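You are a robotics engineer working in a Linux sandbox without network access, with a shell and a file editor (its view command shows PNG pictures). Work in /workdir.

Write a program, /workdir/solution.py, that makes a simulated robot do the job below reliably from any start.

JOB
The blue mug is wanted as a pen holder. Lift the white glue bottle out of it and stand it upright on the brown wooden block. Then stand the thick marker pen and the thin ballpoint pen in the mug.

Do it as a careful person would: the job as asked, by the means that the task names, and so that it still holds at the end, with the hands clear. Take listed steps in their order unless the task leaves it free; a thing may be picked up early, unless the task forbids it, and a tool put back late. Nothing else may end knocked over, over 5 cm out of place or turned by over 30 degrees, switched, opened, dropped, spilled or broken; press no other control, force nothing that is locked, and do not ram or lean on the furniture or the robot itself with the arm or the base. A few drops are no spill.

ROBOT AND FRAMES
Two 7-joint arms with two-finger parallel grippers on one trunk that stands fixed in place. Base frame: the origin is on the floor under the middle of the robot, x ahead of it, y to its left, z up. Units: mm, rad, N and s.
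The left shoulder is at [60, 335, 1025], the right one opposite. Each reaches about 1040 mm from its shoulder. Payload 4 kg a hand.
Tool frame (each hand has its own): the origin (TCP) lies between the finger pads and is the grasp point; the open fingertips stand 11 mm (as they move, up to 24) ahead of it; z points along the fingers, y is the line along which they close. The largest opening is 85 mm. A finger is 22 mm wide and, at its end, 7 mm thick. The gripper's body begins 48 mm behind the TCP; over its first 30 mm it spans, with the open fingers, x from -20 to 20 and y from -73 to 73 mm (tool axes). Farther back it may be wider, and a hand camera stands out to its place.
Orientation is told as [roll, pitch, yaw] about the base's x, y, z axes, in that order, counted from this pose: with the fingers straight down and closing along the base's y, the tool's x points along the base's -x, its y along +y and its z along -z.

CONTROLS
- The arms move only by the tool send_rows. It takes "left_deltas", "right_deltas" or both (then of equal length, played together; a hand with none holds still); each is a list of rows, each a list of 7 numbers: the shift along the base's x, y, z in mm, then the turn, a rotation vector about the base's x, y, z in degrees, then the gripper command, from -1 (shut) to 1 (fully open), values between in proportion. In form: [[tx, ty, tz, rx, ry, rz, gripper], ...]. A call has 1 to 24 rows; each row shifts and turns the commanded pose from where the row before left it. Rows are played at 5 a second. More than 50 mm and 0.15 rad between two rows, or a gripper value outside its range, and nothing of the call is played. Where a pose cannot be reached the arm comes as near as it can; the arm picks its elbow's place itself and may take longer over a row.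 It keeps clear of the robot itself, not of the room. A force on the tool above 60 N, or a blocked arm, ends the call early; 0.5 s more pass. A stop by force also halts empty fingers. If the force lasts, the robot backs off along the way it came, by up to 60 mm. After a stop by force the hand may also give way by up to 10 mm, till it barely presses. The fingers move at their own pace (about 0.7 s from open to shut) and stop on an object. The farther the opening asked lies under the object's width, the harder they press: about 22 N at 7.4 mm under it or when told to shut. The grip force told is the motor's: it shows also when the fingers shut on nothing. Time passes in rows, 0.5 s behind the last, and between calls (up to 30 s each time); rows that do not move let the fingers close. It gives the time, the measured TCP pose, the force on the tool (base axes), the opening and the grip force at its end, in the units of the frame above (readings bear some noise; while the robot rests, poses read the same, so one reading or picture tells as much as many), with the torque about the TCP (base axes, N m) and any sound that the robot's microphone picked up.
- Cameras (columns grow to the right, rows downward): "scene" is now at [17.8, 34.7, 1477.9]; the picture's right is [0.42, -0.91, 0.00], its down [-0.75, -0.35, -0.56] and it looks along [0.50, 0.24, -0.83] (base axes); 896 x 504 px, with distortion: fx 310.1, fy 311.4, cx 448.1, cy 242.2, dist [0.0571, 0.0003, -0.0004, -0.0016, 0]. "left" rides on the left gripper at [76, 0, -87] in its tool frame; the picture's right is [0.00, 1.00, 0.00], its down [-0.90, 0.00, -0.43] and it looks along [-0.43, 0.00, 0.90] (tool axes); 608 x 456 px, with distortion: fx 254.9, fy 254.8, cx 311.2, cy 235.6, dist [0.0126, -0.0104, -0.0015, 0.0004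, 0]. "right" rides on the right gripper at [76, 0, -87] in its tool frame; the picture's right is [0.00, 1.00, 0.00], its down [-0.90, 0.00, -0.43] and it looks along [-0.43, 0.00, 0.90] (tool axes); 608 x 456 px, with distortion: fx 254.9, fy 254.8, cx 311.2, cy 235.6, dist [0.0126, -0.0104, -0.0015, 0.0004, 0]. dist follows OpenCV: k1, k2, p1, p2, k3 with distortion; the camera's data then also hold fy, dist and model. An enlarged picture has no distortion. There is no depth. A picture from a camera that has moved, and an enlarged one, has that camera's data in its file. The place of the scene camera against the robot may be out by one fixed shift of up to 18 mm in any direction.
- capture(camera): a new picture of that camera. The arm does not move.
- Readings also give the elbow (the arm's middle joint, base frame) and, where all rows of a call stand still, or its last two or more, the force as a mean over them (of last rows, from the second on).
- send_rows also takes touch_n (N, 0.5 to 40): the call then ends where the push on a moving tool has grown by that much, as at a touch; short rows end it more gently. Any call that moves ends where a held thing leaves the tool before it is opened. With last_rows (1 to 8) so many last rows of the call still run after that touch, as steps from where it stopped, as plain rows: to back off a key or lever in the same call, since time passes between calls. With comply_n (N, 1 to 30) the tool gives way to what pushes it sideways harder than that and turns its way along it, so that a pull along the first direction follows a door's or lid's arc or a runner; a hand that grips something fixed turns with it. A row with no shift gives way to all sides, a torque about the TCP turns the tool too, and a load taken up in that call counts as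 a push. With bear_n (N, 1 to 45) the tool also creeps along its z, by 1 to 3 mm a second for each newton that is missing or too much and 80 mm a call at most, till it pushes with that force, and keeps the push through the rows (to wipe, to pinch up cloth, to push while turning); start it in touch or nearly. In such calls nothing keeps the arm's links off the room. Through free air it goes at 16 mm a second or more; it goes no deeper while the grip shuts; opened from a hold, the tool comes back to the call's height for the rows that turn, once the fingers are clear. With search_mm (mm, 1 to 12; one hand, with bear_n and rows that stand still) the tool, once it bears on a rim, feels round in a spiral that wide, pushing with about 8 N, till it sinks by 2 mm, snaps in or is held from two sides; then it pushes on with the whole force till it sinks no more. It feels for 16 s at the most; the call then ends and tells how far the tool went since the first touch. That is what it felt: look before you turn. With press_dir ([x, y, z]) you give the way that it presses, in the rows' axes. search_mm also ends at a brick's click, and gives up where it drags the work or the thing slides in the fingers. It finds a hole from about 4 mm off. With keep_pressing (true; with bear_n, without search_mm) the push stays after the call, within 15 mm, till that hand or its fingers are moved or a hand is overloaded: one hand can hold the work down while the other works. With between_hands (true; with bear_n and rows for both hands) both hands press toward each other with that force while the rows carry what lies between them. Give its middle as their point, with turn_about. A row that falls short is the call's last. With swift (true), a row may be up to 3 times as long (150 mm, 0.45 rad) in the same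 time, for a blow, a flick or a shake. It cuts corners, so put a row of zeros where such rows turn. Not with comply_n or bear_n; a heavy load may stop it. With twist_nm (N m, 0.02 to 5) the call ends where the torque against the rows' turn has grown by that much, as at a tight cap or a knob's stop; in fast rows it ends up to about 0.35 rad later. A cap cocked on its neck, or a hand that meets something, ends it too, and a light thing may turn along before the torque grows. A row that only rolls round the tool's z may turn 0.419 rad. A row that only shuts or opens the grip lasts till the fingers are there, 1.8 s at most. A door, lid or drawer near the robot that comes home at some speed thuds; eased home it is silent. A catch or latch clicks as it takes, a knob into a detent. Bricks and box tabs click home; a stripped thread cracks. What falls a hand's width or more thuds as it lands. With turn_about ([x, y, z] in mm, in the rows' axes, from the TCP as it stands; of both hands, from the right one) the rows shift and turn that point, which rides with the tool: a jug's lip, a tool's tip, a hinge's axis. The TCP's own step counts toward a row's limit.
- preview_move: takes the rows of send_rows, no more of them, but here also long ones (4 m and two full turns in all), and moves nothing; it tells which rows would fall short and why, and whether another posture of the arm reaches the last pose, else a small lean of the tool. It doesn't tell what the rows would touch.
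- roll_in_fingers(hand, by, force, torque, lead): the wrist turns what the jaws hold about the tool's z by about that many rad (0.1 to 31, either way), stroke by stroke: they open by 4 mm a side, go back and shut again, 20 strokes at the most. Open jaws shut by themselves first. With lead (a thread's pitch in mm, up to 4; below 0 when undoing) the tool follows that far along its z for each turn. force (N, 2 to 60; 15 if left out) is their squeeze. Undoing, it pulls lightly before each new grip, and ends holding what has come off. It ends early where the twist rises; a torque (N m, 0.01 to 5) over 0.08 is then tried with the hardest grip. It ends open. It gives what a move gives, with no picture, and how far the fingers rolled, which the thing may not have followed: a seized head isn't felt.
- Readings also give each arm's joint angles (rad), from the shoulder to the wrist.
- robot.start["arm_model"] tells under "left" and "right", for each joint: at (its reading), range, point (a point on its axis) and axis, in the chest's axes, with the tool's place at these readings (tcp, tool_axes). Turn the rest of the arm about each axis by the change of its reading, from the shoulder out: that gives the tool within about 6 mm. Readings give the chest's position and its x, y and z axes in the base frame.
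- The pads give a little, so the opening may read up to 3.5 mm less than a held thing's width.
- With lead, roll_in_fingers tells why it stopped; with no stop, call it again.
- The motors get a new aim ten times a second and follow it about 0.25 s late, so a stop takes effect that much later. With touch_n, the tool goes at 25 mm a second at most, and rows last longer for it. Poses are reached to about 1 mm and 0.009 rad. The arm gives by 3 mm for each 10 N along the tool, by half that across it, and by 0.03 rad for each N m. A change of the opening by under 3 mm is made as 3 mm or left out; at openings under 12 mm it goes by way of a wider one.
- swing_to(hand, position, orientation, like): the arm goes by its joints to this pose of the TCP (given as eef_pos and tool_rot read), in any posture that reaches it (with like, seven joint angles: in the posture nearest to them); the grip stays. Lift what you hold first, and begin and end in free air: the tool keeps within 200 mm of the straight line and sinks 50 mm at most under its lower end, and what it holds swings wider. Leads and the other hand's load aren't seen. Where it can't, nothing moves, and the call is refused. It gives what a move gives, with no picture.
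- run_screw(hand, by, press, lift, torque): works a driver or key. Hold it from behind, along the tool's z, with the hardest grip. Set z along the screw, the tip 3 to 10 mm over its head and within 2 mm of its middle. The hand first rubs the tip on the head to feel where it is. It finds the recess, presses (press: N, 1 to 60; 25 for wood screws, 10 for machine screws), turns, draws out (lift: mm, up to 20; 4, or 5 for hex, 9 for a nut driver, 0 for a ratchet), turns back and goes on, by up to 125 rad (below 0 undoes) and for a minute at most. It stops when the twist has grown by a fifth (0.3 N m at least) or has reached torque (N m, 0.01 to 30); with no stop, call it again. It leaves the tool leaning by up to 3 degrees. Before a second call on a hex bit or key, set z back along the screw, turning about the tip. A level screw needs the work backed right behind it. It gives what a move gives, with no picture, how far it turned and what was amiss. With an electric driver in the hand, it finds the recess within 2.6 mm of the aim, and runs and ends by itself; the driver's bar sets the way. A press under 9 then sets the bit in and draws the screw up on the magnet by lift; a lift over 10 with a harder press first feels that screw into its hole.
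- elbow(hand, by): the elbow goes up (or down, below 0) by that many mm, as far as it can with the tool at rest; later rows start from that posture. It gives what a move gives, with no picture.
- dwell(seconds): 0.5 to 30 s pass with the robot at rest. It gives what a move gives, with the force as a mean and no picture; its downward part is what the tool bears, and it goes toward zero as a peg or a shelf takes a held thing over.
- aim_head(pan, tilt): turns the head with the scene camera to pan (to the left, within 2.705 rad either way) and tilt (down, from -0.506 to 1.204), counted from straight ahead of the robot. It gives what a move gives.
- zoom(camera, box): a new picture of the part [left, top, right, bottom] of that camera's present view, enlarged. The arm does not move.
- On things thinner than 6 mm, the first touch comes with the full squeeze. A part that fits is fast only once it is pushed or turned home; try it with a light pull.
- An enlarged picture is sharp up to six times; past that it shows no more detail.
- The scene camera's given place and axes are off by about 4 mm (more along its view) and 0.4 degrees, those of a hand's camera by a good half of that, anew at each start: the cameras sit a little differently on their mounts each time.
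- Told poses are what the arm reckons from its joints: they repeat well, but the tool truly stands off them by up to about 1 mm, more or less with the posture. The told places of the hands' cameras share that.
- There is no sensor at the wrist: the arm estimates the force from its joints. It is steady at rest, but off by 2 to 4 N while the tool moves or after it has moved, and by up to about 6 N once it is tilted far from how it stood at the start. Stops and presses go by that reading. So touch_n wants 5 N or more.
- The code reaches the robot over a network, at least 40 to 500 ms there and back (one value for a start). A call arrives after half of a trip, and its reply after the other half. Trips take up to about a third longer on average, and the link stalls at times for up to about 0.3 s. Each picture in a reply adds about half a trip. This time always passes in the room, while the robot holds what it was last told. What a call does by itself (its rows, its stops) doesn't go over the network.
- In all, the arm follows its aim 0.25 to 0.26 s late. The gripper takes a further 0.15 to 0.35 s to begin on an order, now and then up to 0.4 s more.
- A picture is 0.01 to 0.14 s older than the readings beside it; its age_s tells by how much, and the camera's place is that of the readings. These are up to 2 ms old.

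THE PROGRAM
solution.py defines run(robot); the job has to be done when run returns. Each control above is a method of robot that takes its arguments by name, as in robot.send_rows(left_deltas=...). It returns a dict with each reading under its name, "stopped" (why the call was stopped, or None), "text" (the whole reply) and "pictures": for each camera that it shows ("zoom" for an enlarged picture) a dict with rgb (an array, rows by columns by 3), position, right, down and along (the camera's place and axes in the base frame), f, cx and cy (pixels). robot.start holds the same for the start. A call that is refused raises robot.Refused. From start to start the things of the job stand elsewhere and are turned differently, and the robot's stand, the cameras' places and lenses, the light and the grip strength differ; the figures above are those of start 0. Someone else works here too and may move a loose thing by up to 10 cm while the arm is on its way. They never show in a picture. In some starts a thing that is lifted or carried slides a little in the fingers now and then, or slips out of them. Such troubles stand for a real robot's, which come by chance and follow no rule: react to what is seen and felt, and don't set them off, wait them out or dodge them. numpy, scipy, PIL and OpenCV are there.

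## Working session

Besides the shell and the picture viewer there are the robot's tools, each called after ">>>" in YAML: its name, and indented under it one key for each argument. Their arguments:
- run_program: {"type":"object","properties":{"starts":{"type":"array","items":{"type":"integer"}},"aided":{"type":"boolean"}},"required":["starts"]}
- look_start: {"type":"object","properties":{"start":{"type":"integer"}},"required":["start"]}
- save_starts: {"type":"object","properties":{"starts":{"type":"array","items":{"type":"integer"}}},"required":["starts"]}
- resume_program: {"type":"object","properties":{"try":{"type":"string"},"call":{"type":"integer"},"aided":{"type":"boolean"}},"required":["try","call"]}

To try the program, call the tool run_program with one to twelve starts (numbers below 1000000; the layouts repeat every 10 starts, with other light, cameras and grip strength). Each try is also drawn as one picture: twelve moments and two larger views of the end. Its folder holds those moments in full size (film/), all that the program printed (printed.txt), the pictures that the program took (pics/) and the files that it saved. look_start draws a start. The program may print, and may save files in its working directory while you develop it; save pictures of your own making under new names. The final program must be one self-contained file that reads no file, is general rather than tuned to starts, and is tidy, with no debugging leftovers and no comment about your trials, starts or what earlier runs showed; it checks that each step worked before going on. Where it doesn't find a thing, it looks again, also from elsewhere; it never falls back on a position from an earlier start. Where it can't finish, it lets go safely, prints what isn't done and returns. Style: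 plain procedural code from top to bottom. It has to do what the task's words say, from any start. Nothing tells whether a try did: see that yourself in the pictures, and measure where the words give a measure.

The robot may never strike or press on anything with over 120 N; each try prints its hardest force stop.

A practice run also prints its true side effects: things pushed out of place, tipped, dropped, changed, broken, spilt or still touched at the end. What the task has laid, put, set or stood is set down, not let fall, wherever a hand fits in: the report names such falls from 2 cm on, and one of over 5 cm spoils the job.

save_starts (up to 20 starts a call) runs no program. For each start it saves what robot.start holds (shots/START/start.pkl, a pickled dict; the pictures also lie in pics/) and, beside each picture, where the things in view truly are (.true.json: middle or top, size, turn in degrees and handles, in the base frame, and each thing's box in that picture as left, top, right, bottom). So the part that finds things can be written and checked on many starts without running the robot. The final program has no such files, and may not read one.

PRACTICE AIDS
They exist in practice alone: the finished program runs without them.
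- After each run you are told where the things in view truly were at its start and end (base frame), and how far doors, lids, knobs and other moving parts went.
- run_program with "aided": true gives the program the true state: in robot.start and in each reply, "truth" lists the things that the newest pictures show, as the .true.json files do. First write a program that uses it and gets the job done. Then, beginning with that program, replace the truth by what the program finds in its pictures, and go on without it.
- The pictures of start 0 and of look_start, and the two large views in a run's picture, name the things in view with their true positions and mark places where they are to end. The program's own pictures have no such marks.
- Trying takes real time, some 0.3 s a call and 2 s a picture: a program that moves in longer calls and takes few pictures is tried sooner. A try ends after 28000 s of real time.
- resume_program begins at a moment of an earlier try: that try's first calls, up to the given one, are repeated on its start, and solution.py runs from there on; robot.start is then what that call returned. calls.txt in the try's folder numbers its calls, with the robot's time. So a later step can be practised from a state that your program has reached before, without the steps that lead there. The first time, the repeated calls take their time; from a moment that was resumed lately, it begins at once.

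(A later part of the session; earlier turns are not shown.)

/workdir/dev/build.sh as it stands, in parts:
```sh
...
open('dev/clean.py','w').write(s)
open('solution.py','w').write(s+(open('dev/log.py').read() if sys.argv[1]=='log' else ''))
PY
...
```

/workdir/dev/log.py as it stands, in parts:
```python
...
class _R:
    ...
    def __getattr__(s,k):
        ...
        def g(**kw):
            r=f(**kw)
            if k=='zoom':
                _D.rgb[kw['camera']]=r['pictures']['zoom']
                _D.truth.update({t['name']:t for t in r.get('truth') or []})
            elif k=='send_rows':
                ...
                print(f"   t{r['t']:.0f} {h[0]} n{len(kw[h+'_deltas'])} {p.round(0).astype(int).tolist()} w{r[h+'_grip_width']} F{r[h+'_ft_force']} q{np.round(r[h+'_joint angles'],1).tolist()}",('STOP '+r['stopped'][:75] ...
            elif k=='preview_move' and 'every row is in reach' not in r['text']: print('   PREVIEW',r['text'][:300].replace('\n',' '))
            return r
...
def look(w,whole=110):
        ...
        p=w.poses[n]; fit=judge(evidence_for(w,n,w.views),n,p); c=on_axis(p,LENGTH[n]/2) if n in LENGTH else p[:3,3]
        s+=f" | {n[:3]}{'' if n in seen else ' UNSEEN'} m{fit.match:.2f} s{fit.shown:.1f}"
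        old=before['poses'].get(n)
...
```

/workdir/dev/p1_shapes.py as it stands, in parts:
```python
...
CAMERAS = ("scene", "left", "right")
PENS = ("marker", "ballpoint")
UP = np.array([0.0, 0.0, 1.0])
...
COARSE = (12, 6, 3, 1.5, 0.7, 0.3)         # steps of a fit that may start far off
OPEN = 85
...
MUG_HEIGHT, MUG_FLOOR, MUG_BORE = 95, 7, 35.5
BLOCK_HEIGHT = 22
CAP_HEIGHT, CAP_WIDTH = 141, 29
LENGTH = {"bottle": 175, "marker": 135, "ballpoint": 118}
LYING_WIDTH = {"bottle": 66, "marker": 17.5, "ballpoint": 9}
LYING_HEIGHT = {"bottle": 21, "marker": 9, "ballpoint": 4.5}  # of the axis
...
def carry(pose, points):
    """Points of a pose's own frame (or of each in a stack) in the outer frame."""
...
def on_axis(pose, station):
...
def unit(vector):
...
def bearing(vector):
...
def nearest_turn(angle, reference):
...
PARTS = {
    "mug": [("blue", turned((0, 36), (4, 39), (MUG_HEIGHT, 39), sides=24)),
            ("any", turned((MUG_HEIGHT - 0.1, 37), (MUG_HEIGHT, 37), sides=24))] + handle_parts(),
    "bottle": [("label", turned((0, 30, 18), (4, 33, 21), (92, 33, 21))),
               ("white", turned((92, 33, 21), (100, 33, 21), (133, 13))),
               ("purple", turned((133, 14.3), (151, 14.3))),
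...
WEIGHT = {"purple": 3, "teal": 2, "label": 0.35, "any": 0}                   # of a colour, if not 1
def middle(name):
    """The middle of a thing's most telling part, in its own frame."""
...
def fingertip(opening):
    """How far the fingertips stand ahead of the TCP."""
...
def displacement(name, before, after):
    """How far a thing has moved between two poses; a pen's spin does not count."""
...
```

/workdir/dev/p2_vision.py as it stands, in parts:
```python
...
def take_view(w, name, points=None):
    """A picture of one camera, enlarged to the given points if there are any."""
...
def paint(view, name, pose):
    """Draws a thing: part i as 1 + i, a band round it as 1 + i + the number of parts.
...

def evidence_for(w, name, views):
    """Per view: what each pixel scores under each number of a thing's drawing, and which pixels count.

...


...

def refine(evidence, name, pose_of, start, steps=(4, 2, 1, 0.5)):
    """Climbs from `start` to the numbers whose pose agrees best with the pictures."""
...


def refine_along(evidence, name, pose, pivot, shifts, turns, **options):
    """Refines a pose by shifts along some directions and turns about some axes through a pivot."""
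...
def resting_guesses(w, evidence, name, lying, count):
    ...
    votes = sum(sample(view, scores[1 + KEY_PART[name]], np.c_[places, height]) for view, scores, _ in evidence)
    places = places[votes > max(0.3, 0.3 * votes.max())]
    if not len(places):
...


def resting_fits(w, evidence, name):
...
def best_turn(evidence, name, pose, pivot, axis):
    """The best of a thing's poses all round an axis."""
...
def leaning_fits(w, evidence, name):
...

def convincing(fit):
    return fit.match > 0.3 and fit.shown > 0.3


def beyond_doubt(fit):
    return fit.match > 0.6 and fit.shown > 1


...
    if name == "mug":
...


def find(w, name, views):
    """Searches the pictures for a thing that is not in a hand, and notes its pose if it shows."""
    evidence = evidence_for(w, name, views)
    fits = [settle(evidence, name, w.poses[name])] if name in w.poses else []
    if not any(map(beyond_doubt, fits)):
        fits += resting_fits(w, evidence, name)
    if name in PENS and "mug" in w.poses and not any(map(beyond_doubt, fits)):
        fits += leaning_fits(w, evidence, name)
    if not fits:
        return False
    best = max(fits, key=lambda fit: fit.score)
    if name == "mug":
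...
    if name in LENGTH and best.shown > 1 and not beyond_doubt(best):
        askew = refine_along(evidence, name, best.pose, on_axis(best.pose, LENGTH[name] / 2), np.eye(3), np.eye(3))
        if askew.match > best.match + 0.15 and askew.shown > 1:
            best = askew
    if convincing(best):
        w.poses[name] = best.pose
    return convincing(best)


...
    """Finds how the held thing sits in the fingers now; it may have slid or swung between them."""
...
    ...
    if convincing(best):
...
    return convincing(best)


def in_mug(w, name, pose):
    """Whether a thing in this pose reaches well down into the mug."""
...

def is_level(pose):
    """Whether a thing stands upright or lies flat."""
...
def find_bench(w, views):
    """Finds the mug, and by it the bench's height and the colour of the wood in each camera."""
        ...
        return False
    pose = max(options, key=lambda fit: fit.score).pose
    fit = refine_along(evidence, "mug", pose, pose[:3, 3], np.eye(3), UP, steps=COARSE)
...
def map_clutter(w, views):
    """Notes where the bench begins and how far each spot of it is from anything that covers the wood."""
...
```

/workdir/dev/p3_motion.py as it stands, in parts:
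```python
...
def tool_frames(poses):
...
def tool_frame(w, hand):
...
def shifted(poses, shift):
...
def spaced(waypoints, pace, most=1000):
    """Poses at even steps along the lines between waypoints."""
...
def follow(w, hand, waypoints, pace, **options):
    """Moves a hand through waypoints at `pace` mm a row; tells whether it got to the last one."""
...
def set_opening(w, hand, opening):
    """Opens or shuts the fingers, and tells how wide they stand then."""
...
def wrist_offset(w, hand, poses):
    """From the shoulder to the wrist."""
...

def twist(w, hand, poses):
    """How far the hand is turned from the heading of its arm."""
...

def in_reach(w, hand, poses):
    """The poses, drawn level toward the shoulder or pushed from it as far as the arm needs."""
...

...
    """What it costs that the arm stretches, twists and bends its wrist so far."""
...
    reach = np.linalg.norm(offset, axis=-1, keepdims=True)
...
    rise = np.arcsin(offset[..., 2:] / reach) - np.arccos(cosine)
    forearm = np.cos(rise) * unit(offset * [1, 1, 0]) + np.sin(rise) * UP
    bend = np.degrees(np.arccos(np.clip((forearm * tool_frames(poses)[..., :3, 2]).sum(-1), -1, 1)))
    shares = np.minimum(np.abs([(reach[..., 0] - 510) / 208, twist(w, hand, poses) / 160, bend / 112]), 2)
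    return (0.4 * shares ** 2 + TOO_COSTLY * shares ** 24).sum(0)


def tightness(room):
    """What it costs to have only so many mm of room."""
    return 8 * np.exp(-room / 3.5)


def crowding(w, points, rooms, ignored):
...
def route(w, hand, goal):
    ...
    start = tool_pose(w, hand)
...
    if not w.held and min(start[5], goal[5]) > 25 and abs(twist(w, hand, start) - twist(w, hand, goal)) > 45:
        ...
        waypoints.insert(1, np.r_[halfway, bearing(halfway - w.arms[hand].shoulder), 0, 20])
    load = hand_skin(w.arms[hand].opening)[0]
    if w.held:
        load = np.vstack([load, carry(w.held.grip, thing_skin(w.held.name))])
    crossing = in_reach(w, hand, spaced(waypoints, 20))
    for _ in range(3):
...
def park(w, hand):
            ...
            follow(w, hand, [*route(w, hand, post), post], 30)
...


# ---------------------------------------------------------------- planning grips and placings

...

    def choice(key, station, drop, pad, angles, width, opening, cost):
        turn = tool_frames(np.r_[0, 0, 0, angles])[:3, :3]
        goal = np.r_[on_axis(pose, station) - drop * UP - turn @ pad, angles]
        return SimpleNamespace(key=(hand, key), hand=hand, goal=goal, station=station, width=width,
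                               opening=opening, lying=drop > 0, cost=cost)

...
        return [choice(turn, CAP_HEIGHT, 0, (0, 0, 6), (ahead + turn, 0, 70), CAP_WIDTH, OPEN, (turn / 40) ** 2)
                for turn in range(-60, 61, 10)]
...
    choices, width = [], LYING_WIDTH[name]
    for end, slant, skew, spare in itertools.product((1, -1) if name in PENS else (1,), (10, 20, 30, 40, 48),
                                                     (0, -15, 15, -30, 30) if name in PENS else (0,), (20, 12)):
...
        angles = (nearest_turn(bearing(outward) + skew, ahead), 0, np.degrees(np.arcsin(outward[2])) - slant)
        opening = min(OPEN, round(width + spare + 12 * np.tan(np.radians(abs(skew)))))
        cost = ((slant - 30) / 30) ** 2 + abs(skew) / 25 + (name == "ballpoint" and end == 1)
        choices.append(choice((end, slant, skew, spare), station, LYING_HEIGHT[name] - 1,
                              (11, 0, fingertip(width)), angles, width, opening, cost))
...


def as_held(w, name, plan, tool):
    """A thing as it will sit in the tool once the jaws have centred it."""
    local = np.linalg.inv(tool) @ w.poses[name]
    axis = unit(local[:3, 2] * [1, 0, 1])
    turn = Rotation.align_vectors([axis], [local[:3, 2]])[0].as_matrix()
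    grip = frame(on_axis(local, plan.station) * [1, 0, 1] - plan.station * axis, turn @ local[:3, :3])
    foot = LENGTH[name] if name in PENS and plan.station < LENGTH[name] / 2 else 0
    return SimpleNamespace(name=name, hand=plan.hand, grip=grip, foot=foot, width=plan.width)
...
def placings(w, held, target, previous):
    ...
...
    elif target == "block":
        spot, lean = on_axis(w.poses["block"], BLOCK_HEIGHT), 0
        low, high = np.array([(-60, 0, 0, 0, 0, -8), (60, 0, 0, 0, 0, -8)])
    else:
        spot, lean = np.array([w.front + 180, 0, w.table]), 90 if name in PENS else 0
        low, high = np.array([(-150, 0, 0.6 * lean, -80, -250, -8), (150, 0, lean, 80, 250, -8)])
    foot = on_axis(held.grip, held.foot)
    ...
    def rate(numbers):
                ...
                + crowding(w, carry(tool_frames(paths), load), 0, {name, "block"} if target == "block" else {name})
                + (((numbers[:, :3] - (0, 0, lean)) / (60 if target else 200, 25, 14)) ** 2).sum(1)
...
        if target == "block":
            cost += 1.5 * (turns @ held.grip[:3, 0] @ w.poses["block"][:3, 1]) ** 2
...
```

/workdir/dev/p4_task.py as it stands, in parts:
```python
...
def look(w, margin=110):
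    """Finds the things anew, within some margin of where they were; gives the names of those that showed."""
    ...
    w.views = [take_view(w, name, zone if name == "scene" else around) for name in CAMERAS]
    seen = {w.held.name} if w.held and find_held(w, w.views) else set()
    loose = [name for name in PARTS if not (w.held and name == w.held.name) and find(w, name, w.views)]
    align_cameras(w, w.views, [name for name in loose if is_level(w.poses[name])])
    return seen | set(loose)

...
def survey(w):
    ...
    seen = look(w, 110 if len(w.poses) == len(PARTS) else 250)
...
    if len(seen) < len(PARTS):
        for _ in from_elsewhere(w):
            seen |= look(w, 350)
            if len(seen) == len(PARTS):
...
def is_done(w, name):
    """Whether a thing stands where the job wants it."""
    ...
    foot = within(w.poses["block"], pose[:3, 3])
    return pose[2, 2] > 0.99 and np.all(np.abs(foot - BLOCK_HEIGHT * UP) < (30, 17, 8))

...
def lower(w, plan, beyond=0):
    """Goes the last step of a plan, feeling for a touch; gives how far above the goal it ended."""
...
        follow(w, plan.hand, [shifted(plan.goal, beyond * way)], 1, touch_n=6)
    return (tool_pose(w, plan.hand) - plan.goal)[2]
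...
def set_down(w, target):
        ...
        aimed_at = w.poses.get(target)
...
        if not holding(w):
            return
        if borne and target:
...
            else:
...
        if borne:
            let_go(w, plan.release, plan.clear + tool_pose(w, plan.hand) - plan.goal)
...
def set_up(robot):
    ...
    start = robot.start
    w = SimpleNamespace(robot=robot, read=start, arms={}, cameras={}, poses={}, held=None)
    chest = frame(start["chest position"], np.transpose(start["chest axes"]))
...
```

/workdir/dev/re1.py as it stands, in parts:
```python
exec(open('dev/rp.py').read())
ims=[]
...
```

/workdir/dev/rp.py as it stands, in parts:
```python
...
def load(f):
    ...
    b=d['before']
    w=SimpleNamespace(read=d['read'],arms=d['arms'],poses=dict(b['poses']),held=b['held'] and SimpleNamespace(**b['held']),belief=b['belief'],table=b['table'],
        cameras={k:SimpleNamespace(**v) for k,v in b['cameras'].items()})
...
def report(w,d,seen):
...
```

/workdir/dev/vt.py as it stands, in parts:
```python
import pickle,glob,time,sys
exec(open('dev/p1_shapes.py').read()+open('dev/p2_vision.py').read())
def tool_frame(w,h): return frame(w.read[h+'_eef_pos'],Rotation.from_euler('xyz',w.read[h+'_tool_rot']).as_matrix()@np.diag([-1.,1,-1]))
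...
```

```bash
cd /workdir && python - <<'EOF'
def rep(s,a,b,n=1):
    assert s.count(a)>=1,a
    return s.replace(a,b)
s=open('dev/p1_shapes.py').read()
s=rep(s,'CAP_HEIGHT, CAP_WIDTH = 141, 29','CAP_HEIGHT, CAP_WIDTH = 133, 29            # of the lower edge of the bottle\'s cap')
s=rep(s,'OPEN = 85\n','CHANCE = 0.3                               # a shape matches this well by chance\nOPEN = 85\n')
open('dev/p1_shapes.py','w').write(s)

s=open('dev/p2_vision.py').read()
a=s.index('def evidence_for'); b=s.index('def refine(')
s=s[:a]+'''def evidence_for(w, name, views, hide_itself=False):
    """Per view: what each pixel scores under each number of a thing's drawing, and which pixels count.

    Pixels that the robot covers, or that another known thing accounts for, do not count."""
    evidence = []
    for view in views:
        taken = np.zeros(view.free.shape, np.uint8)
        for other in w.poses if hide_itself else w.poses.keys() - {name}:
            drawing, window, _ = paint(view, other, w.poses[other])
            for i, (colour, _) in enumerate(PARTS[other]):
                taken[window] |= (drawing == 1 + i) & (view.colours[colour][window] > 0)
        counts = view.free & (cv2.dilate(taken, np.ones((3, 3), np.uint8)) == 0)
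        colours = [(WEIGHT.get(colour, 1) * counts.astype(np.float32), view.colours[colour]) for colour, _ in PARTS[name]]
        scores = np.stack([np.zeros(counts.shape, np.float32)]
                          + [weight * (rating - CHANCE) for weight, rating in colours]
                          + [-weight * np.maximum(rating, 0) for weight, rating in colours])
        evidence.append((view, scores, counts))
    return evidence


def agreement(evidence, name, pose):
    """How much better than by chance the pictures agree with a thing in this pose, in mm^2."""
    total = 0.0
    for view, scores, _ in evidence:
        drawing, window, area = paint(view, name, pose)
        total += area * np.take_along_axis(scores[(slice(None),) + window], drawing[None], 0).sum()
    return total


def judge(evidence, name, pose):
    """A pose with how much of the thing shows (1: one whole view), how well that matches, and both in one."""
    visible, whole = 1.0, 1.0
    weights = np.array([0] + [WEIGHT.get(colour, 1) for colour, _ in PARTS[name]] + [0] * len(PARTS[name]))
    for view, _, counts in evidence:
        drawing, window, area = paint(view, name, pose)
        visible += area * weights[drawing][counts[window]].sum()
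        whole = max(whole, area * weights[drawing].sum())
    score = agreement(evidence, name, pose)
    shown = visible / whole if visible > 1 else 0
    return SimpleNamespace(pose=pose, shown=shown, match=CHANCE + score / visible, merit=score / whole)


'''+s[b:]
a=s.index('def convincing'); b=s.index('def in_mug')
s=s[:a]+'''def convincing(fit):
    return fit.merit > 0.04 and fit.shown > 0.25


def settle(evidence, name, pose):
    """Refines the pose of a thing at rest by sliding and turning it on what it rests on."""
    pivot = carry(pose, middle(name)[None])[0]
    if name == "mug":
        pose = best_turn(evidence, name, pose, pivot, UP)
    return refine_along(evidence, name, pose, pivot, np.eye(3)[:2], UP)


def is_look_alike(w, name, fit):
    """Whether the first survey, which saw the thing elsewhere, showed much the same at this place."""
    if name not in w.backdrop:
        return False
    before = judge(w.backdrop[name], name, fit.pose)
    return before.shown > 0.7 and before.match > fit.match - 0.3


def find(w, name, views):
    """Searches the pictures for a thing that is not in a hand, and notes its pose if it shows."""
    evidence = evidence_for(w, name, views)
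    known = settle(evidence, name, w.poses[name]) if name in w.poses else None
    fits = [known] if known else []
    if not (known and known.match > 0.6 and known.shown > 1 and is_level(known.pose)):
        fits += [fit for fit in resting_fits(w, evidence, name) if not is_look_alike(w, name, fit)]
        if name in PENS and "mug" in w.poses:
            fits += leaning_fits(w, evidence, name)
    if known and known.merit > -0.1:
        # Where a thing is merely hidden, a faint likeness elsewhere must not move it.
        fits = [fit for fit in fits if fit.merit > 0.3 or displacement(name, known.pose, fit.pose) < 70]
    if not fits:
        return False
    best = max(fits, key=lambda fit: fit.merit)
    if name == "mug":
        best = settle(evidence, name, best.pose)
    if name in LENGTH and best.shown > 1.5 and best.match < 0.5:
        askew = refine_along(evidence, name, best.pose, on_axis(best.pose, LENGTH[name] / 2), np.eye(3), np.eye(3))
        if askew.match > best.match + 0.2 and askew.shown > 1.5:
            best = askew
    if convincing(best):
        w.poses[name] = best.pose
    return convincing(best)


def find_held(w, views):
    """Finds how the held thing sits in the fingers, if it has plainly slid or swung between them."""
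    name, tool = w.held.name, tool_frame(w, w.held.hand)
    evidence = evidence_for(w, name, views)
    pads, axes = on_axis(tool, 15), tool[:3, :3].T
    best = judge(evidence, name, w.poses[name])
    fit = refine_along(evidence, name, best.pose, pads, axes, axes[1])
    if fit.match > best.match + 0.08:
        best = fit
    if best.match < 0.35:
        fit = refine_along(evidence, name, best_turn(evidence, name, best.pose, pads, axes[1]), pads, axes, axes[1])
        if fit.match > best.match + 0.2:
            best = fit
    if convincing(best):
        w.poses[name], w.held.grip = best.pose, np.linalg.inv(tool) @ best.pose
    return convincing(best)


'''+s[b:]
s=rep(s,'max(options, key=lambda fit: fit.score)','max(options, key=lambda fit: fit.merit)')
s=rep(s,"places = places[votes > max(0.3, 0.3 * votes.max())]","places = places[votes > max(0, 0.3 * votes.max())]")
open('dev/p2_vision.py','w').write(s)

s=open('dev/p3_motion.py').read()
a=s.index('def twist'); b=s.index('def in_reach')
s=s[:a]+s[b:]
a=s.index('def strain'); b=s.index('def tightness')
s=s[:a]+'''def strain(w, hand, poses):
    """What it costs that the arm, elbow up, stretches, twists and bends its wrist so far.

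    The fingers are to hang below the line of the forearm: above it the wrist would flip over."""
    arm, offset = w.arms[hand], wrist_offset(w, hand, poses)
    reach = np.linalg.norm(offset, axis=-1)
    cosine = np.clip((arm.fore ** 2 + reach ** 2 - arm.upper ** 2) / (2 * arm.fore * reach), -1, 1)
    rise = np.arcsin(offset[..., 2] / reach) - np.arccos(cosine)
    fingers = tool_frames(poses)[..., :3, 2]
    out, up = (fingers * unit(offset * [1, 1, 0])).sum(-1), fingers[..., 2]
    bend = np.degrees(np.arccos(np.clip(out * np.cos(rise) + up * np.sin(rise), -1, 1)))
    hang = out * np.sin(rise) - up * np.cos(rise)
    shares = np.minimum(np.abs([(reach - 510) / 208, (poses[..., 3] - bearing(offset)) / 160, bend / 114]), 2)
    return (0.3 * shares ** 2 + TOO_COSTLY * shares ** 30).sum(0) + 20 * np.maximum(0.25 - hang, 0) ** 2


'''+s[b:]
a=s.index('    waypoints = [start, goal]'); b=s.index('    load = hand_skin')
s=s[:a]+s[b:]
s=rep(s,'spaced(waypoints, 20))','spaced([start, goal], 20))')
s=rep(s,'''    if w.arms[hand].opening < OPEN:
        set_opening(w, hand, OPEN)
''','''    if w.arms[hand].opening < OPEN:
        set_opening(w, hand, OPEN)
        w.read = w.robot.elbow(hand=hand, by=200)
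''')
a=s.index('def grip_choices'); b=s.index('def as_held')
s=s[:a]+'''def grip_choices(w, name, hand):
    """The ways to take a thing, each with the tool's pose, the opening and what speaks against it."""
    pose = w.poses[name]
    ahead = bearing(pose[:3, 3] - w.arms[hand].shoulder)
    choices = []
    if name == "bottle" and pose[2, 2] > 0.8:
        for turn, tilt in itertools.product(range(-60, 61, 15), (20, 30, 40, 50, 60)):
            choices.append(SimpleNamespace(
                key=(hand, turn, tilt), lying=False, station=CAP_HEIGHT, spot=on_axis(pose, CAP_HEIGHT),
                pad=(-8, 0, fingertip(CAP_WIDTH)), angles=(ahead + turn, 0, tilt), upright=tilt,
                width=CAP_WIDTH, opening=70, cost=(turn / 45) ** 2 + ((tilt - 40) / 40) ** 2))
    else:
        # A lying thing is taken by the pads' corners near one end, so that it can be raised on the other.
        ends, skews = ((1, -1), (0, -15, 15, -30, 30)) if name in PENS else ((1,), (0,))
        width = LYING_WIDTH[name]
        for end, slant, skew, spare in itertools.product(ends, (10, 20, 30, 36, 42), skews, (20, 12)):
            outward = end * pose[:3, 2]
            station = LENGTH[name] / 2 + end * (LENGTH[name] / 2 - GRIP_INSET[name])
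            spot = on_axis(pose, station) - (LYING_HEIGHT[name] - 1) * UP
            choices.append(SimpleNamespace(
                key=(hand, end, slant, skew, spare), lying=True, station=station,
                spot=np.r_[spot[:2], max(spot[2], w.table + 1)], pad=(11, 0, fingertip(width)),
                angles=(nearest_turn(bearing(outward) + skew, ahead), 0, np.degrees(np.arcsin(outward[2])) - slant),
                upright=90 - slant, width=width, opening=min(OPEN, round(width + spare + abs(skew) / 5)),
                cost=((slant - 36) / 30) ** 2 + abs(skew) / 25 + (name == "ballpoint" and end == 1)))
    over_target = on_axis(w.poses[TARGET[name]], 140)
    for choice in choices:
        turn = tool_frames(np.r_[0, 0, 0, choice.angles])[:3, :3]
        choice.hand, choice.goal = hand, np.r_[choice.spot - turn @ choice.pad, choice.angles]
        placing = np.r_[over_target, bearing(over_target - w.arms[hand].shoulder), 0, choice.upright - 10 * (name in PENS)]
        choice.cost += min(strain(w, hand, placing), 4)
    return choices


'''+s[b:]
s=rep(s,'''        spot, lean = on_axis(w.poses["mug"], MUG_FLOOR), 18 if name == "marker" else 0
        low, high = np.array([(-60, -20, -25, -28, -28, -4), (60, 20, 25, 28, 28, 10)])''','''        spot, lean = on_axis(w.poses["mug"], MUG_FLOOR), 10
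        low, high = np.array([(-60, -18, -18, -25, -25, -4), (60, 18, 22, 25, 25, 10)])''')
s=rep(s,"(-60, 0, 0, 0, 0, -8), (60, 0, 0, 0, 0, -8)","(-60, 0, 0, 0, 0, 0), (60, 0, 0, 0, 0, 0)")
s=rep(s,"(-150, 0, 0.6 * lean, -80, -250, -8), (150, 0, lean, 80, 250, -8)","(-150, 0, 0.6 * lean, -80, -250, 0), (150, 0, lean, 80, 250, 0)")
s=rep(s,'''/ (60 if target else 200, 25, 14)) ** 2).sum(1)
                + (np.maximum(numbers[:, 5] + 4, 0) / 14) ** 2)
''','''/ (60 if target else 200, 25, 25)) ** 2).sum(1))
        if target == "mug":
            # A pen is to lean outward a little, close to the rim that it will rest on, and to touch the floor.
            at_rim = numbers[:, 3:5] + (MUG_HEIGHT - MUG_FLOOR) * out[:, :2] / out[:, 2:]
            cost += (((MUG_BORE - LYING_HEIGHT[name] - 9 - np.linalg.norm(at_rim, axis=1)) / 7) ** 2
                     + (((numbers[:, 3:5] - 0.3 * at_rim) / 12) ** 2).sum(1) + ((numbers[:, 5] + 4) / 16) ** 2)
''')
open('dev/p3_motion.py','w').write(s)

s=open('dev/p4_task.py').read()
s=rep(s,"np.all(np.abs(foot - BLOCK_HEIGHT * UP) < (30, 17, 8))","abs(foot[0]) < 30 and abs(foot[1]) < 17")
s=rep(s,'''    map_clutter(w, w.views)
''','''    map_clutter(w, w.views)
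    for name in seen - w.backdrop.keys():
        w.backdrop[name] = evidence_for(w, name, w.views, hide_itself=True)
''')
s=rep(s,"poses={}, held=None)","poses={}, backdrop={}, held=None)")
s=rep(s,'''    way = unit((plan.goal - plan.near)[:3])
    if (follow(w, plan.hand, [plan.near], 8)
            and follow(w, plan.hand, [shifted(plan.goal, (beyond - 20) * way)], 5, touch_n=8)):
''','''    way = unit((plan.goal - plan.near)[:3])
    if follow(w, plan.hand, [plan.near], 8) and follow(w, plan.hand, [shifted(plan.goal, -12 * way)], 4, touch_n=8):
''')
s=rep(s,'''        gap = lower(w, plan) + plan.gap
        borne = gap < 14 if target == "mug" else w.read["stopped"] and gap < 10
''','''        gap = lower(w, plan, beyond=0 if target == "mug" else 20) + plan.gap
        borne = gap < 16 and (target == "mug" or w.read["stopped"])
''')
s=rep(s,'''            grip = w.held.grip
            borne = target in look(w) and displacement(target, aimed_at, w.poses[target]) < 10
            if target == "mug":
                w.held.grip = grip
            else:
                borne = borne and is_done(w, w.held.name)
''','''            borne = target in look(w) and displacement(target, aimed_at, w.poses[target]) < 10 and is_done(w, w.held.name)
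''')
s=rep(s,"    seen = {w.held.name} if w.held and find_held(w, w.views) else set()\n","""    if w.held and not in_mug(w, w.held.name, w.poses[w.held.name]):
        find_held(w, w.views)
""")
s=rep(s,"    return seen | set(loose)","    return set(loose)")
open('dev/p4_task.py','w').write(s)
s=open('dev/p2_vision.py').read()
s=rep(s,'''np.linalg.inv(tool) @ best.pose
    return convincing(best)
''','''np.linalg.inv(tool) @ best.pose
''')
open('dev/p2_vision.py','w').write(s)
s=open('dev/log.py').read()
s=rep(s,"'' if n in seen else ' UNSEEN'","'' if n in seen else ' held' if w.held and w.held.name==n else ' UNSEEN'")
s=rep(s,"elif k=='preview_move'","elif k=='elbow': print('   elbow',kw,np.round(r[kw['hand']+'_joint angles'],1).tolist(),r['stopped'])\n            elif k=='preview_move'")
open('dev/log.py','w').write(s)
s=open('dev/rp.py').read()
s=rep(s,"w=SimpleNamespace(read=d['read'],","w=SimpleNamespace(backdrop={},read=d['read'],")
s=rep(s,"'' if n in seen else ' UNSEEN'","'' if n in seen else ' held' if w.held and w.held.name==n else ' UNSEEN'")
open('dev/rp.py','w').write(s)
EOF
cat > dev/re2.py <<'EOF'
# replays the looks of a run in sequence with the present vision code
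exec(open('dev/rp.py').read())
run=sys.argv[1]; last=int(sys.argv[2]) if len(sys.argv)>2 else 999; quiet=len(sys.argv)>3
w,d=load(f'runs/{run}/look00.pkl'); print(run,find_bench(w,[take_view(w,c) for c in CAMERAS]),round(w.table,1))
for k,f in enumerate(sorted(glob.glob(f'runs/{run}/look*.pkl'))[1:last+1]):
    v,d=load(f); w.read,w.arms,w.robot=v.read,v.arms,v.robot
    if w.held and not v.held and v.poses.get(w.held.name) is not None: w.poses[w.held.name]=v.poses[w.held.name]
    if w.held and not v.held and w.held.name not in v.poses: del w.poses[w.held.name]
    if not (w.held and v.held): w.held=v.held
    seen=look(w)
    if k==0:
        for n in seen: w.backdrop[n]=evidence_for(w,n,w.views,hide_itself=True)
    r=report(w,d,seen); parts=r.split(' | ')
    if quiet:
        def bad(p):
            m=p.split(' d[')
            return ('UNSEEN' in p and not 's0.0' in p) or 'held' in p or (len(m)>1 and max(abs(int(x)) for x in m[1][:-1].split(','))>4)
        parts=[p for p in parts[1:] if bad(p)]
        if parts: print(k+1,' | '.join(parts),f'e{np.degrees(np.arcsin(w.poses[w.held.name][2,2].clip(-1,1))):.0f}' if w.held else '')
    else: print(k+1,r)
EOF
dev/build.sh log; (python dev/re2.py 012_start40 46 q > my/o1.txt 2>&1 &  python dev/re2.py 012_start41 49 q > my/o2.txt 2>&1; wait); cat my/o1.txt my/o2.txt
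```

```text
1229 solution.py
012_start40 True 769.1
3 bot held m0.50 s1.1 d[-1,1,0] e90
4 bot held m0.43 s1.6 d[-1,0,1] e90
5 bot held m0.44 s1.1 d[-1,0,1] e88
6 bot held m0.49 s1.6 d[-1,0,0] e84
7 bot held m0.48 s1.1 d[0,1,0] e88
8 bot held m0.51 s1.1 d[0,0,0] e84
9 bot held m0.49 s1.1 d[0,0,0] e85
10 bot held m0.50 s1.1 d[-1,0,0] e85
11 bot held m0.50 s1.1 d[-1,0,0] e84
12 mug m0.68 s0.7 d[6,2,1] | bot held m0.39 s1.0 d[0,0,0] e85
13 mug UNSEEN m-0.65 s0.2 d[6,2,1] | bot held m0.38 s1.1 d[-1,1,1] e85
14 mug UNSEEN m-0.98 s0.1 d[6,2,1] | bot held m0.28 s1.0 d[0,0,0] e87
16 mug UNSEEN m0.83 s0.2 d[-2,0,1] 
18 mug UNSEEN m0.82 s0.2 d[-2,0,1] 
19 bot held m0.27 s1.0 d[-1,0,0] | bal UNSEEN m0.59 s0.1 d[-3,1,2] e90
20 bot held m0.50 s1.5 d[-1,1,-2] e87
21 bot held m0.56 s1.1 d[0,1,-1] e87
22 bot held m0.56 s1.1 d[-1,1,-1] e89
24 bal m0.51 s2.4 d[2,0,-6] 
26 mar held m0.65 s2.0 d[2,1,-1] e0
27 mar held m0.50 s1.5 d[0,-1,2] e-79
28 mar held m0.21 s0.7 d[0,-2,2] e-77
30 mar UNSEEN m0.23 s0.9 d[-1,0,0] 
32 mar UNSEEN m0.25 s0.7 d[-3,-1,-3] 
34 bal held m0.48 s2.1 d[1,0,0] e0
35 bal held m0.54 s1.2 d[0,1,-2] e-86
36 bal held m0.58 s1.1 d[0,2,-2] e-86
37 bal held m0.59 s1.1 d[0,1,-1] e-86
38 bal held m0.66 s1.1 d[0,2,-1] e-87
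39 mar m0.67 s0.6 d[3,5,-1] | bal held m0.58 s1.0 d[0,1,-2] e-86
40 mar m0.62 s0.9 d[-1,-7,-1] | bal held m0.69 s0.4 d[-1,2,-2] e-86
42 blo m0.58 s1.4 d[5,-2,-1] | bal m0.49 s0.9 d[7,7,2] 
43 bal m0.48 s0.9 d[7,6,3] 
44 blo m0.48 s1.5 d[-4,8,1] | bal m0.24 s0.8 d[8,6,5] 
45 bal m0.49 s0.8 d[6,7,5] 
46 bal m0.49 s0.9 d[7,7,5] 
012_start41 True 763.3
3 bot held m0.59 s1.5 d[-2,1,-4] e90
4 bot held m0.79 s1.1 d[61,-3,6] e27
5 bot held m0.59 s1.3 d[57,-4,7] | blo UNSEEN m0.30 s1.6 d[2,1,-3] e39
6 bot held m0.70 s1.0 d[53,-2,3] | blo UNSEEN m0.20 s1.0 d[2,1,-3] e41
7 bot held m0.76 s1.0 d[51,-1,11] e30
8 bot held m0.60 s1.3 d[53,-2,-1] e44
9 bot held m0.72 s1.9 d[-5,1,-2] e39
10 bot held m0.65 s1.3 d[25,-6,-12] e69
11 bot held m0.75 s1.4 d[38,-8,-11] e64
12 bot held m0.74 s1.1 d[40,-9,-2] e52
13 bot held m0.56 s1.4 d[-2,-1,-2] e85
14 bot held m0.54 s1.4 d[-1,-2,-1] e85
15 bot held m0.56 s1.3 d[-1,-1,-2] e85
16 bot held m0.52 s1.3 d[-1,-2,2] e87
17 bot held m0.66 s1.2 d[26,-2,-10] e70
18 bot held m0.54 s1.5 d[-1,-1,-7] e84
19 bot held m0.50 s1.2 d[0,-1,-7] e90
20 bot held m0.54 s1.4 d[0,-1,-7] e84
21 bot held m0.52 s1.4 d[0,0,-6] e89
22 bot held m0.51 s1.3 d[0,-1,-7] e89
23 bot held m0.60 s1.3 d[13,-4,-12] e85
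24 bot held m0.59 s1.5 d[0,-2,-7] e85
25 bot held m0.57 s1.4 d[0,-1,-8] e89
26 bot held m0.57 s1.4 d[1,-2,-7] e90
27 bot m0.69 s2.2 d[2,2,-7] 
28 bot m0.69 s2.1 d[1,-1,-7] 
29 bot held m0.52 s1.4 d[1,0,-8] e90
30 bot held m0.52 s1.1 d[2,0,-4] e88
31 mug m0.78 s1.0 d[-14,6,-1] | bot held m0.60 s0.9 d[2,-1,-5] e89
32 mug m0.79 s0.3 d[-3,33,-1] | bot held m0.66 s0.8 d[1,0,-6] | mar UNSEEN m0.46 s0.3 d[-1,-3,-1] e89
38 bal m0.75 s1.2 d[2,-7,0] 
39 mug m0.80 s0.6 d[17,7,-1] | bot m0.42 s2.0 d[2,10,0] | bal m0.71 s0.7 d[0,-5,0] 
40 mug m0.84 s1.1 d[16,6,0] | bot m0.37 s1.8 d[-10,22,0] | mar held m0.64 s1.2 d[-2,-1,0] e-0
41 mar held m0.63 s1.3 d[2,2,-3] e82
42 bot m0.77 s0.8 d[-75,-88,-88] | blo UNSEEN m-0.06 s0.5 d[3,2,0] | mar held m0.48 s0.8 d[1,2,-4] e81
46 mar UNSEEN m0.48 s0.2 d[-1,1,-2] | bal held m0.57 s1.5 d[0,1,1] e0
47 mar m0.47 s1.2 d[9,4,2] | bal held m0.53 s1.5 d[0,1,1] e-87
48 mar m0.51 s0.9 d[16,1,1] | bal held m0.36 s0.6 d[0,1,1] e-86
```

```bash
cd /workdir; ls; ls dev runs; wc -l dev/*.py; cat dev/p1_shapes.py
```

```text
__pycache__
dev
my
pics
runs
shots
solution.py
start0
dev:
am.py
build.sh
cal.py
clean.py
e1.py
e2.py
e3.py
e4.py
kin.py
log.py
mont.py
p1_shapes.py
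p2_vision.py
p3_motion.py
p4_task.py
pt.py
re1.py
re2.py
rect.py
rp.py
sh.sh
t.py
vt.py

runs:
002_start0
003_start0
004_start0
005_start0
006_start0
007_start0
008_start0
009_start22
010_start20
010_start21
010_start23
010_start24
010_start25
010_start26
010_start27
010_start28
010_start29
010_start30
010_start31
010_start33
011_start40
012_start40
012_start41
012_start43
     1 dev/am.py
    24 dev/cal.py
  1154 dev/clean.py
    39 dev/e1.py
    20 dev/e2.py
    50 dev/e3.py
    29 dev/e4.py
    73 dev/kin.py
    75 dev/log.py
     8 dev/mont.py
   205 dev/p1_shapes.py
   446 dev/p2_vision.py
   301 dev/p3_motion.py
   202 dev/p4_task.py
    37 dev/pt.py
     7 dev/re1.py
    20 dev/re2.py
    20 dev/rect.py
    37 dev/rp.py
    31 dev/t.py
    41 dev/vt.py
  2820 total
"""Stands the glue bottle on the wooden block, then the marker and the ballpoint pen in the mug.

A hand that is not working waits at a post from which its camera watches the bench. Each thing
is found by fitting its coloured shape to the pictures of all three cameras, and every move is
checked against these shapes. Units are mm and degrees. A tool pose is (x, y, z, heading, roll,
tilt): tilt 0 points the fingers down, a positive tilt raises them toward the heading, camera on top.
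"""
import itertools
from functools import lru_cache
from types import SimpleNamespace

import cv2
import numpy as np
from scipy.optimize import least_squares
from scipy.spatial import ConvexHull
from scipy.spatial.transform import Rotation

HANDS = ("left", "right")
CAMERAS = ("scene", "left", "right")
PENS = ("marker", "ballpoint")
UP = np.array([0.0, 0.0, 1.0])

ZONE_X, ZONE_Y = (400, 1080), (-420, 420)  # what the arms can reach of the bench
CLUTTER_HEIGHT = 90                        # assumed for whatever else covers the wood

POST = (480, 340, 1080, -50, 0, 55)        # poses of the left hand; the right one's are mirror images
LOOKOUTS = [(660, 130, 1090, -25, 0, 25), (760, 330, 1080, -65, 0, 45), (520, 120, 1120, -30, 0, 10)]
COARSE = (12, 6, 3, 1.5, 0.7, 0.3)         # steps of a fit that may start far off
CHANCE = 0.3                               # a shape matches this well by chance
OPEN = 85
HEADROOM = 25                              # under the hand and its load on the way
TOO_COSTLY = 7                             # a plan of this cost is too tight or too far to reach

MUG_HEIGHT, MUG_FLOOR, MUG_BORE = 95, 7, 35.5
BLOCK_HEIGHT = 22
CAP_HEIGHT, CAP_WIDTH = 133, 29            # of the lower edge of the bottle's cap
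LENGTH = {"bottle": 175, "marker": 135, "ballpoint": 118}
LYING_WIDTH = {"bottle": 66, "marker": 17.5, "ballpoint": 9}
LYING_HEIGHT = {"bottle": 21, "marker": 9, "ballpoint": 4.5}  # of the axis
GRIP_INSET = {"bottle": 85, "marker": 13, "ballpoint": 8}     # from the end that is to be on top
TARGET = {"bottle": "block", "marker": "mug", "ballpoint": "mug"}


# ---------------------------------------------------------------- frames and shapes

def frame(position=(0, 0, 0), rotation=np.eye(3)):
    """A 4 x 4 pose, or a stack of them."""
    shape = np.broadcast_shapes(np.shape(position)[:-1], np.shape(rotation)[:-2])
    result = np.tile(np.eye(4), shape + (1, 1))
    result[..., :3, :3] = rotation
    result[..., :3, 3] = position
    return result


def carry(pose, points):
    """Points of a pose's own frame (or of each in a stack) in the outer frame."""
    return points @ np.swapaxes(pose[..., :3, :3], -1, -2) + pose[..., None, :3, 3]


def within(pose, points):
    """Points of the outer frame in a pose's own frame."""
    return (points - pose[:3, 3]) @ pose[:3, :3]


def on_axis(pose, station):
    return pose[..., :3, 3] + station * pose[..., :3, 2]


def turned_about(pivot, rotation_vector):
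    turn = Rotation.from_rotvec(rotation_vector).as_matrix()
    return frame(pivot - turn @ pivot, turn)


def unit(vector):
    return vector / np.linalg.norm(vector, axis=-1, keepdims=True)


def bearing(vector):
    return np.degrees(np.arctan2(vector[..., 1], vector[..., 0]))


def nearest_turn(angle, reference):
    return reference + (angle - reference + 180) % 360 - 180


def box(xs, ys, zs):
    return np.array(list(itertools.product(xs, ys, zs)), float)


def turned(*rings, sides=16):
    """Corners of a solid round z, from rings of (z, radius) or (z, radius in x, radius in y)."""
    angles = np.arange(sides) * 2 * np.pi / sides
    return np.array([(r[1] * np.cos(a), r[-1] * np.sin(a), r[0]) for r in rings for a in angles])


def handle_parts():
    line = [(38, 77), (55, 81), (68, 73), (72, 58), (66, 41), (53, 28), (38, 22)]
    ball = np.vstack([np.diag([5, 6.5, 5]), -np.diag([5, 6.5, 5]), box((-3, 3), (-4, 4), (-3, 3))])
    return [("blue", np.vstack([ball + (a[0], 0, a[1]), ball + (b[0], 0, b[1])]))
            for a, b in zip(line, line[1:])]


# Each thing as convex parts with their colours; z runs up from the foot, or along a pen.
PARTS = {
    "mug": [("blue", turned((0, 36), (4, 39), (MUG_HEIGHT, 39), sides=24)),
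            ("any", turned((MUG_HEIGHT - 0.1, 37), (MUG_HEIGHT, 37), sides=24))] + handle_parts(),
    "bottle": [("label", turned((0, 30, 18), (4, 33, 21), (92, 33, 21))),
               ("white", turned((92, 33, 21), (100, 33, 21), (133, 13))),
               ("purple", turned((133, 14.3), (151, 14.3))),
               ("purple", turned((151, 7), (175, 3)))],
    "block": [("brown", np.vstack([box((-60, 60), (-35, 35), (2, 19)),
                                   box((-57, 57), (-32, 32), (0, BLOCK_HEIGHT))]))],
    "marker": [("black", turned((0, 8.3), (8, 8.3))),
               ("white", turned((8, 8.6), (87, 8.6))),
               ("black", turned((87, 9), (135, 9)))],
    "ballpoint": [("teal or black", turned((0, 4.1), (35, 4.1), sides=8)),
                  ("teal", turned((35, 4.1), (71, 4.1), sides=8)),
                  ("black", turned((71, 4.7), (104, 4.7), (118, 1), sides=8))],
}
KEY_PART = {"mug": 0, "bottle": 2, "block": 0, "marker": 1, "ballpoint": 1}  # the most telling one
WEIGHT = {"purple": 3, "teal": 2, "label": 0.35, "any": 0}                   # of a colour, if not 1


def middle(name):
    """The middle of a thing's most telling part, in its own frame."""
    corners = PARTS[name][KEY_PART[name]][1]
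    return (corners.min(0) + corners.max(0)) / 2


def fingertip(opening):
    """How far the fingertips stand ahead of the TCP."""
    return np.sqrt(57.15 ** 2 - (opening / 2 - 5.7) ** 2) - 33


def hand_parts(opening):
    """The hand as (convex part, room to leave round it), in the tool frame; fingers first."""
    half, tip = opening / 2, fingertip(opening)
    finger = np.vstack([box((-11, 11), (half, half + 7), (tip - 38, tip)),
                        box((-8, 8), (half + 13,), (tip - 42, tip - 7))])
    linkage = np.vstack([box((-14, 14), (half + 1, half + 29), (tip - 42,)),
                         box((-19, 19), (half + 1,), (tip - 50,)),
                         box((-19, 19), (60 + half / 6,), (-58 - 0.6 * half, -70 - 0.6 * half)),
                         box((-19, 19), (7, 38), (-85,))])
    mirror = np.array([1, -1, 1])
    return [(finger, 0), (finger * mirror, 0), (linkage, 2), (linkage * mirror, 2),
            (box((-20, 20), (-22, 22), (-100, -48)), 2),
            (box((-54, -20), (-16, 16), (-122, -80)), 5),
            (box((68, 106), (-15, 15), (-117, -80)), 5),
            (box((36, 75), (-46, 46), (-163, -134)), 6),
            (turned((-98, 38), (-260, 38), sides=8), 6),
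            (turned((-250, 52), (-358, 52), sides=8), 10)]


def skin(corners, spacing):
    """Points spread along the edges of a convex part."""
    edges = {tuple(sorted(pair)) for face in ConvexHull(corners).simplices
             for pair in itertools.combinations(face, 2)}
    points = np.vstack([corners] + [
        np.linspace(corners[a], corners[b], 2 + int(np.linalg.norm(corners[a] - corners[b]) / spacing))
        for a, b in sorted(edges)])
    return points[np.unique(np.round(points / spacing), axis=0, return_index=True)[1]]


@lru_cache(maxsize=None)
def hand_skin(opening):
    """Points on the hand, the room to leave round each, and which of them are on the fingers."""
    parts = [(skin(corners, 7 + 2.2 * room), room) for corners, room in hand_parts(opening)]
    rooms = np.concatenate([np.full(len(points), room) for points, room in parts])
    return np.vstack([points for points, _ in parts]), rooms, rooms == 0


@lru_cache(maxsize=None)
def thing_skin(name):
    spacing = {"bottle": 14, "marker": 7, "ballpoint": 4}[name]
    return np.vstack([skin(corners, spacing) for _, corners in PARTS[name]])


@lru_cache(maxsize=None)
def thing_faces(name):
    """The planes that bound each part of a thing, and the corners of a box round all of it."""
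    corners = np.vstack([part for _, part in PARTS[name]])
    faces = [np.unique(ConvexHull(part).equations.round(3), axis=0) for _, part in PARTS[name]]
    return faces, corners.min(0), corners.max(0)


def gap_to(name, pose, points, far=40.0):
    """How far each point is from a thing (below 0: inside it), up to `far`."""
    faces, low, high = thing_faces(name)
    local = within(pose, points)
    near = np.all((local > low - far) & (local < high + far), axis=-1)
    local = local[near]
    found = np.min([(local @ planes[:, :3].T + planes[:, 3]).max(1) for planes in faces], axis=0)
    if name == "mug":
        found = np.maximum(found, MUG_BORE - np.hypot(local[:, 0], local[:, 1]))
    gaps = np.full(near.shape, far)
    gaps[near] = np.minimum(found, far)
    return gaps


def displacement(name, before, after):
    """How far a thing has moved between two poses; a pen's spin does not count."""
    marks = np.array([[0, 0, 0], [0, 0, LENGTH.get(name, 0)]], float)
    return np.linalg.norm(carry(after, marks) - carry(before, marks), axis=1).max()
```

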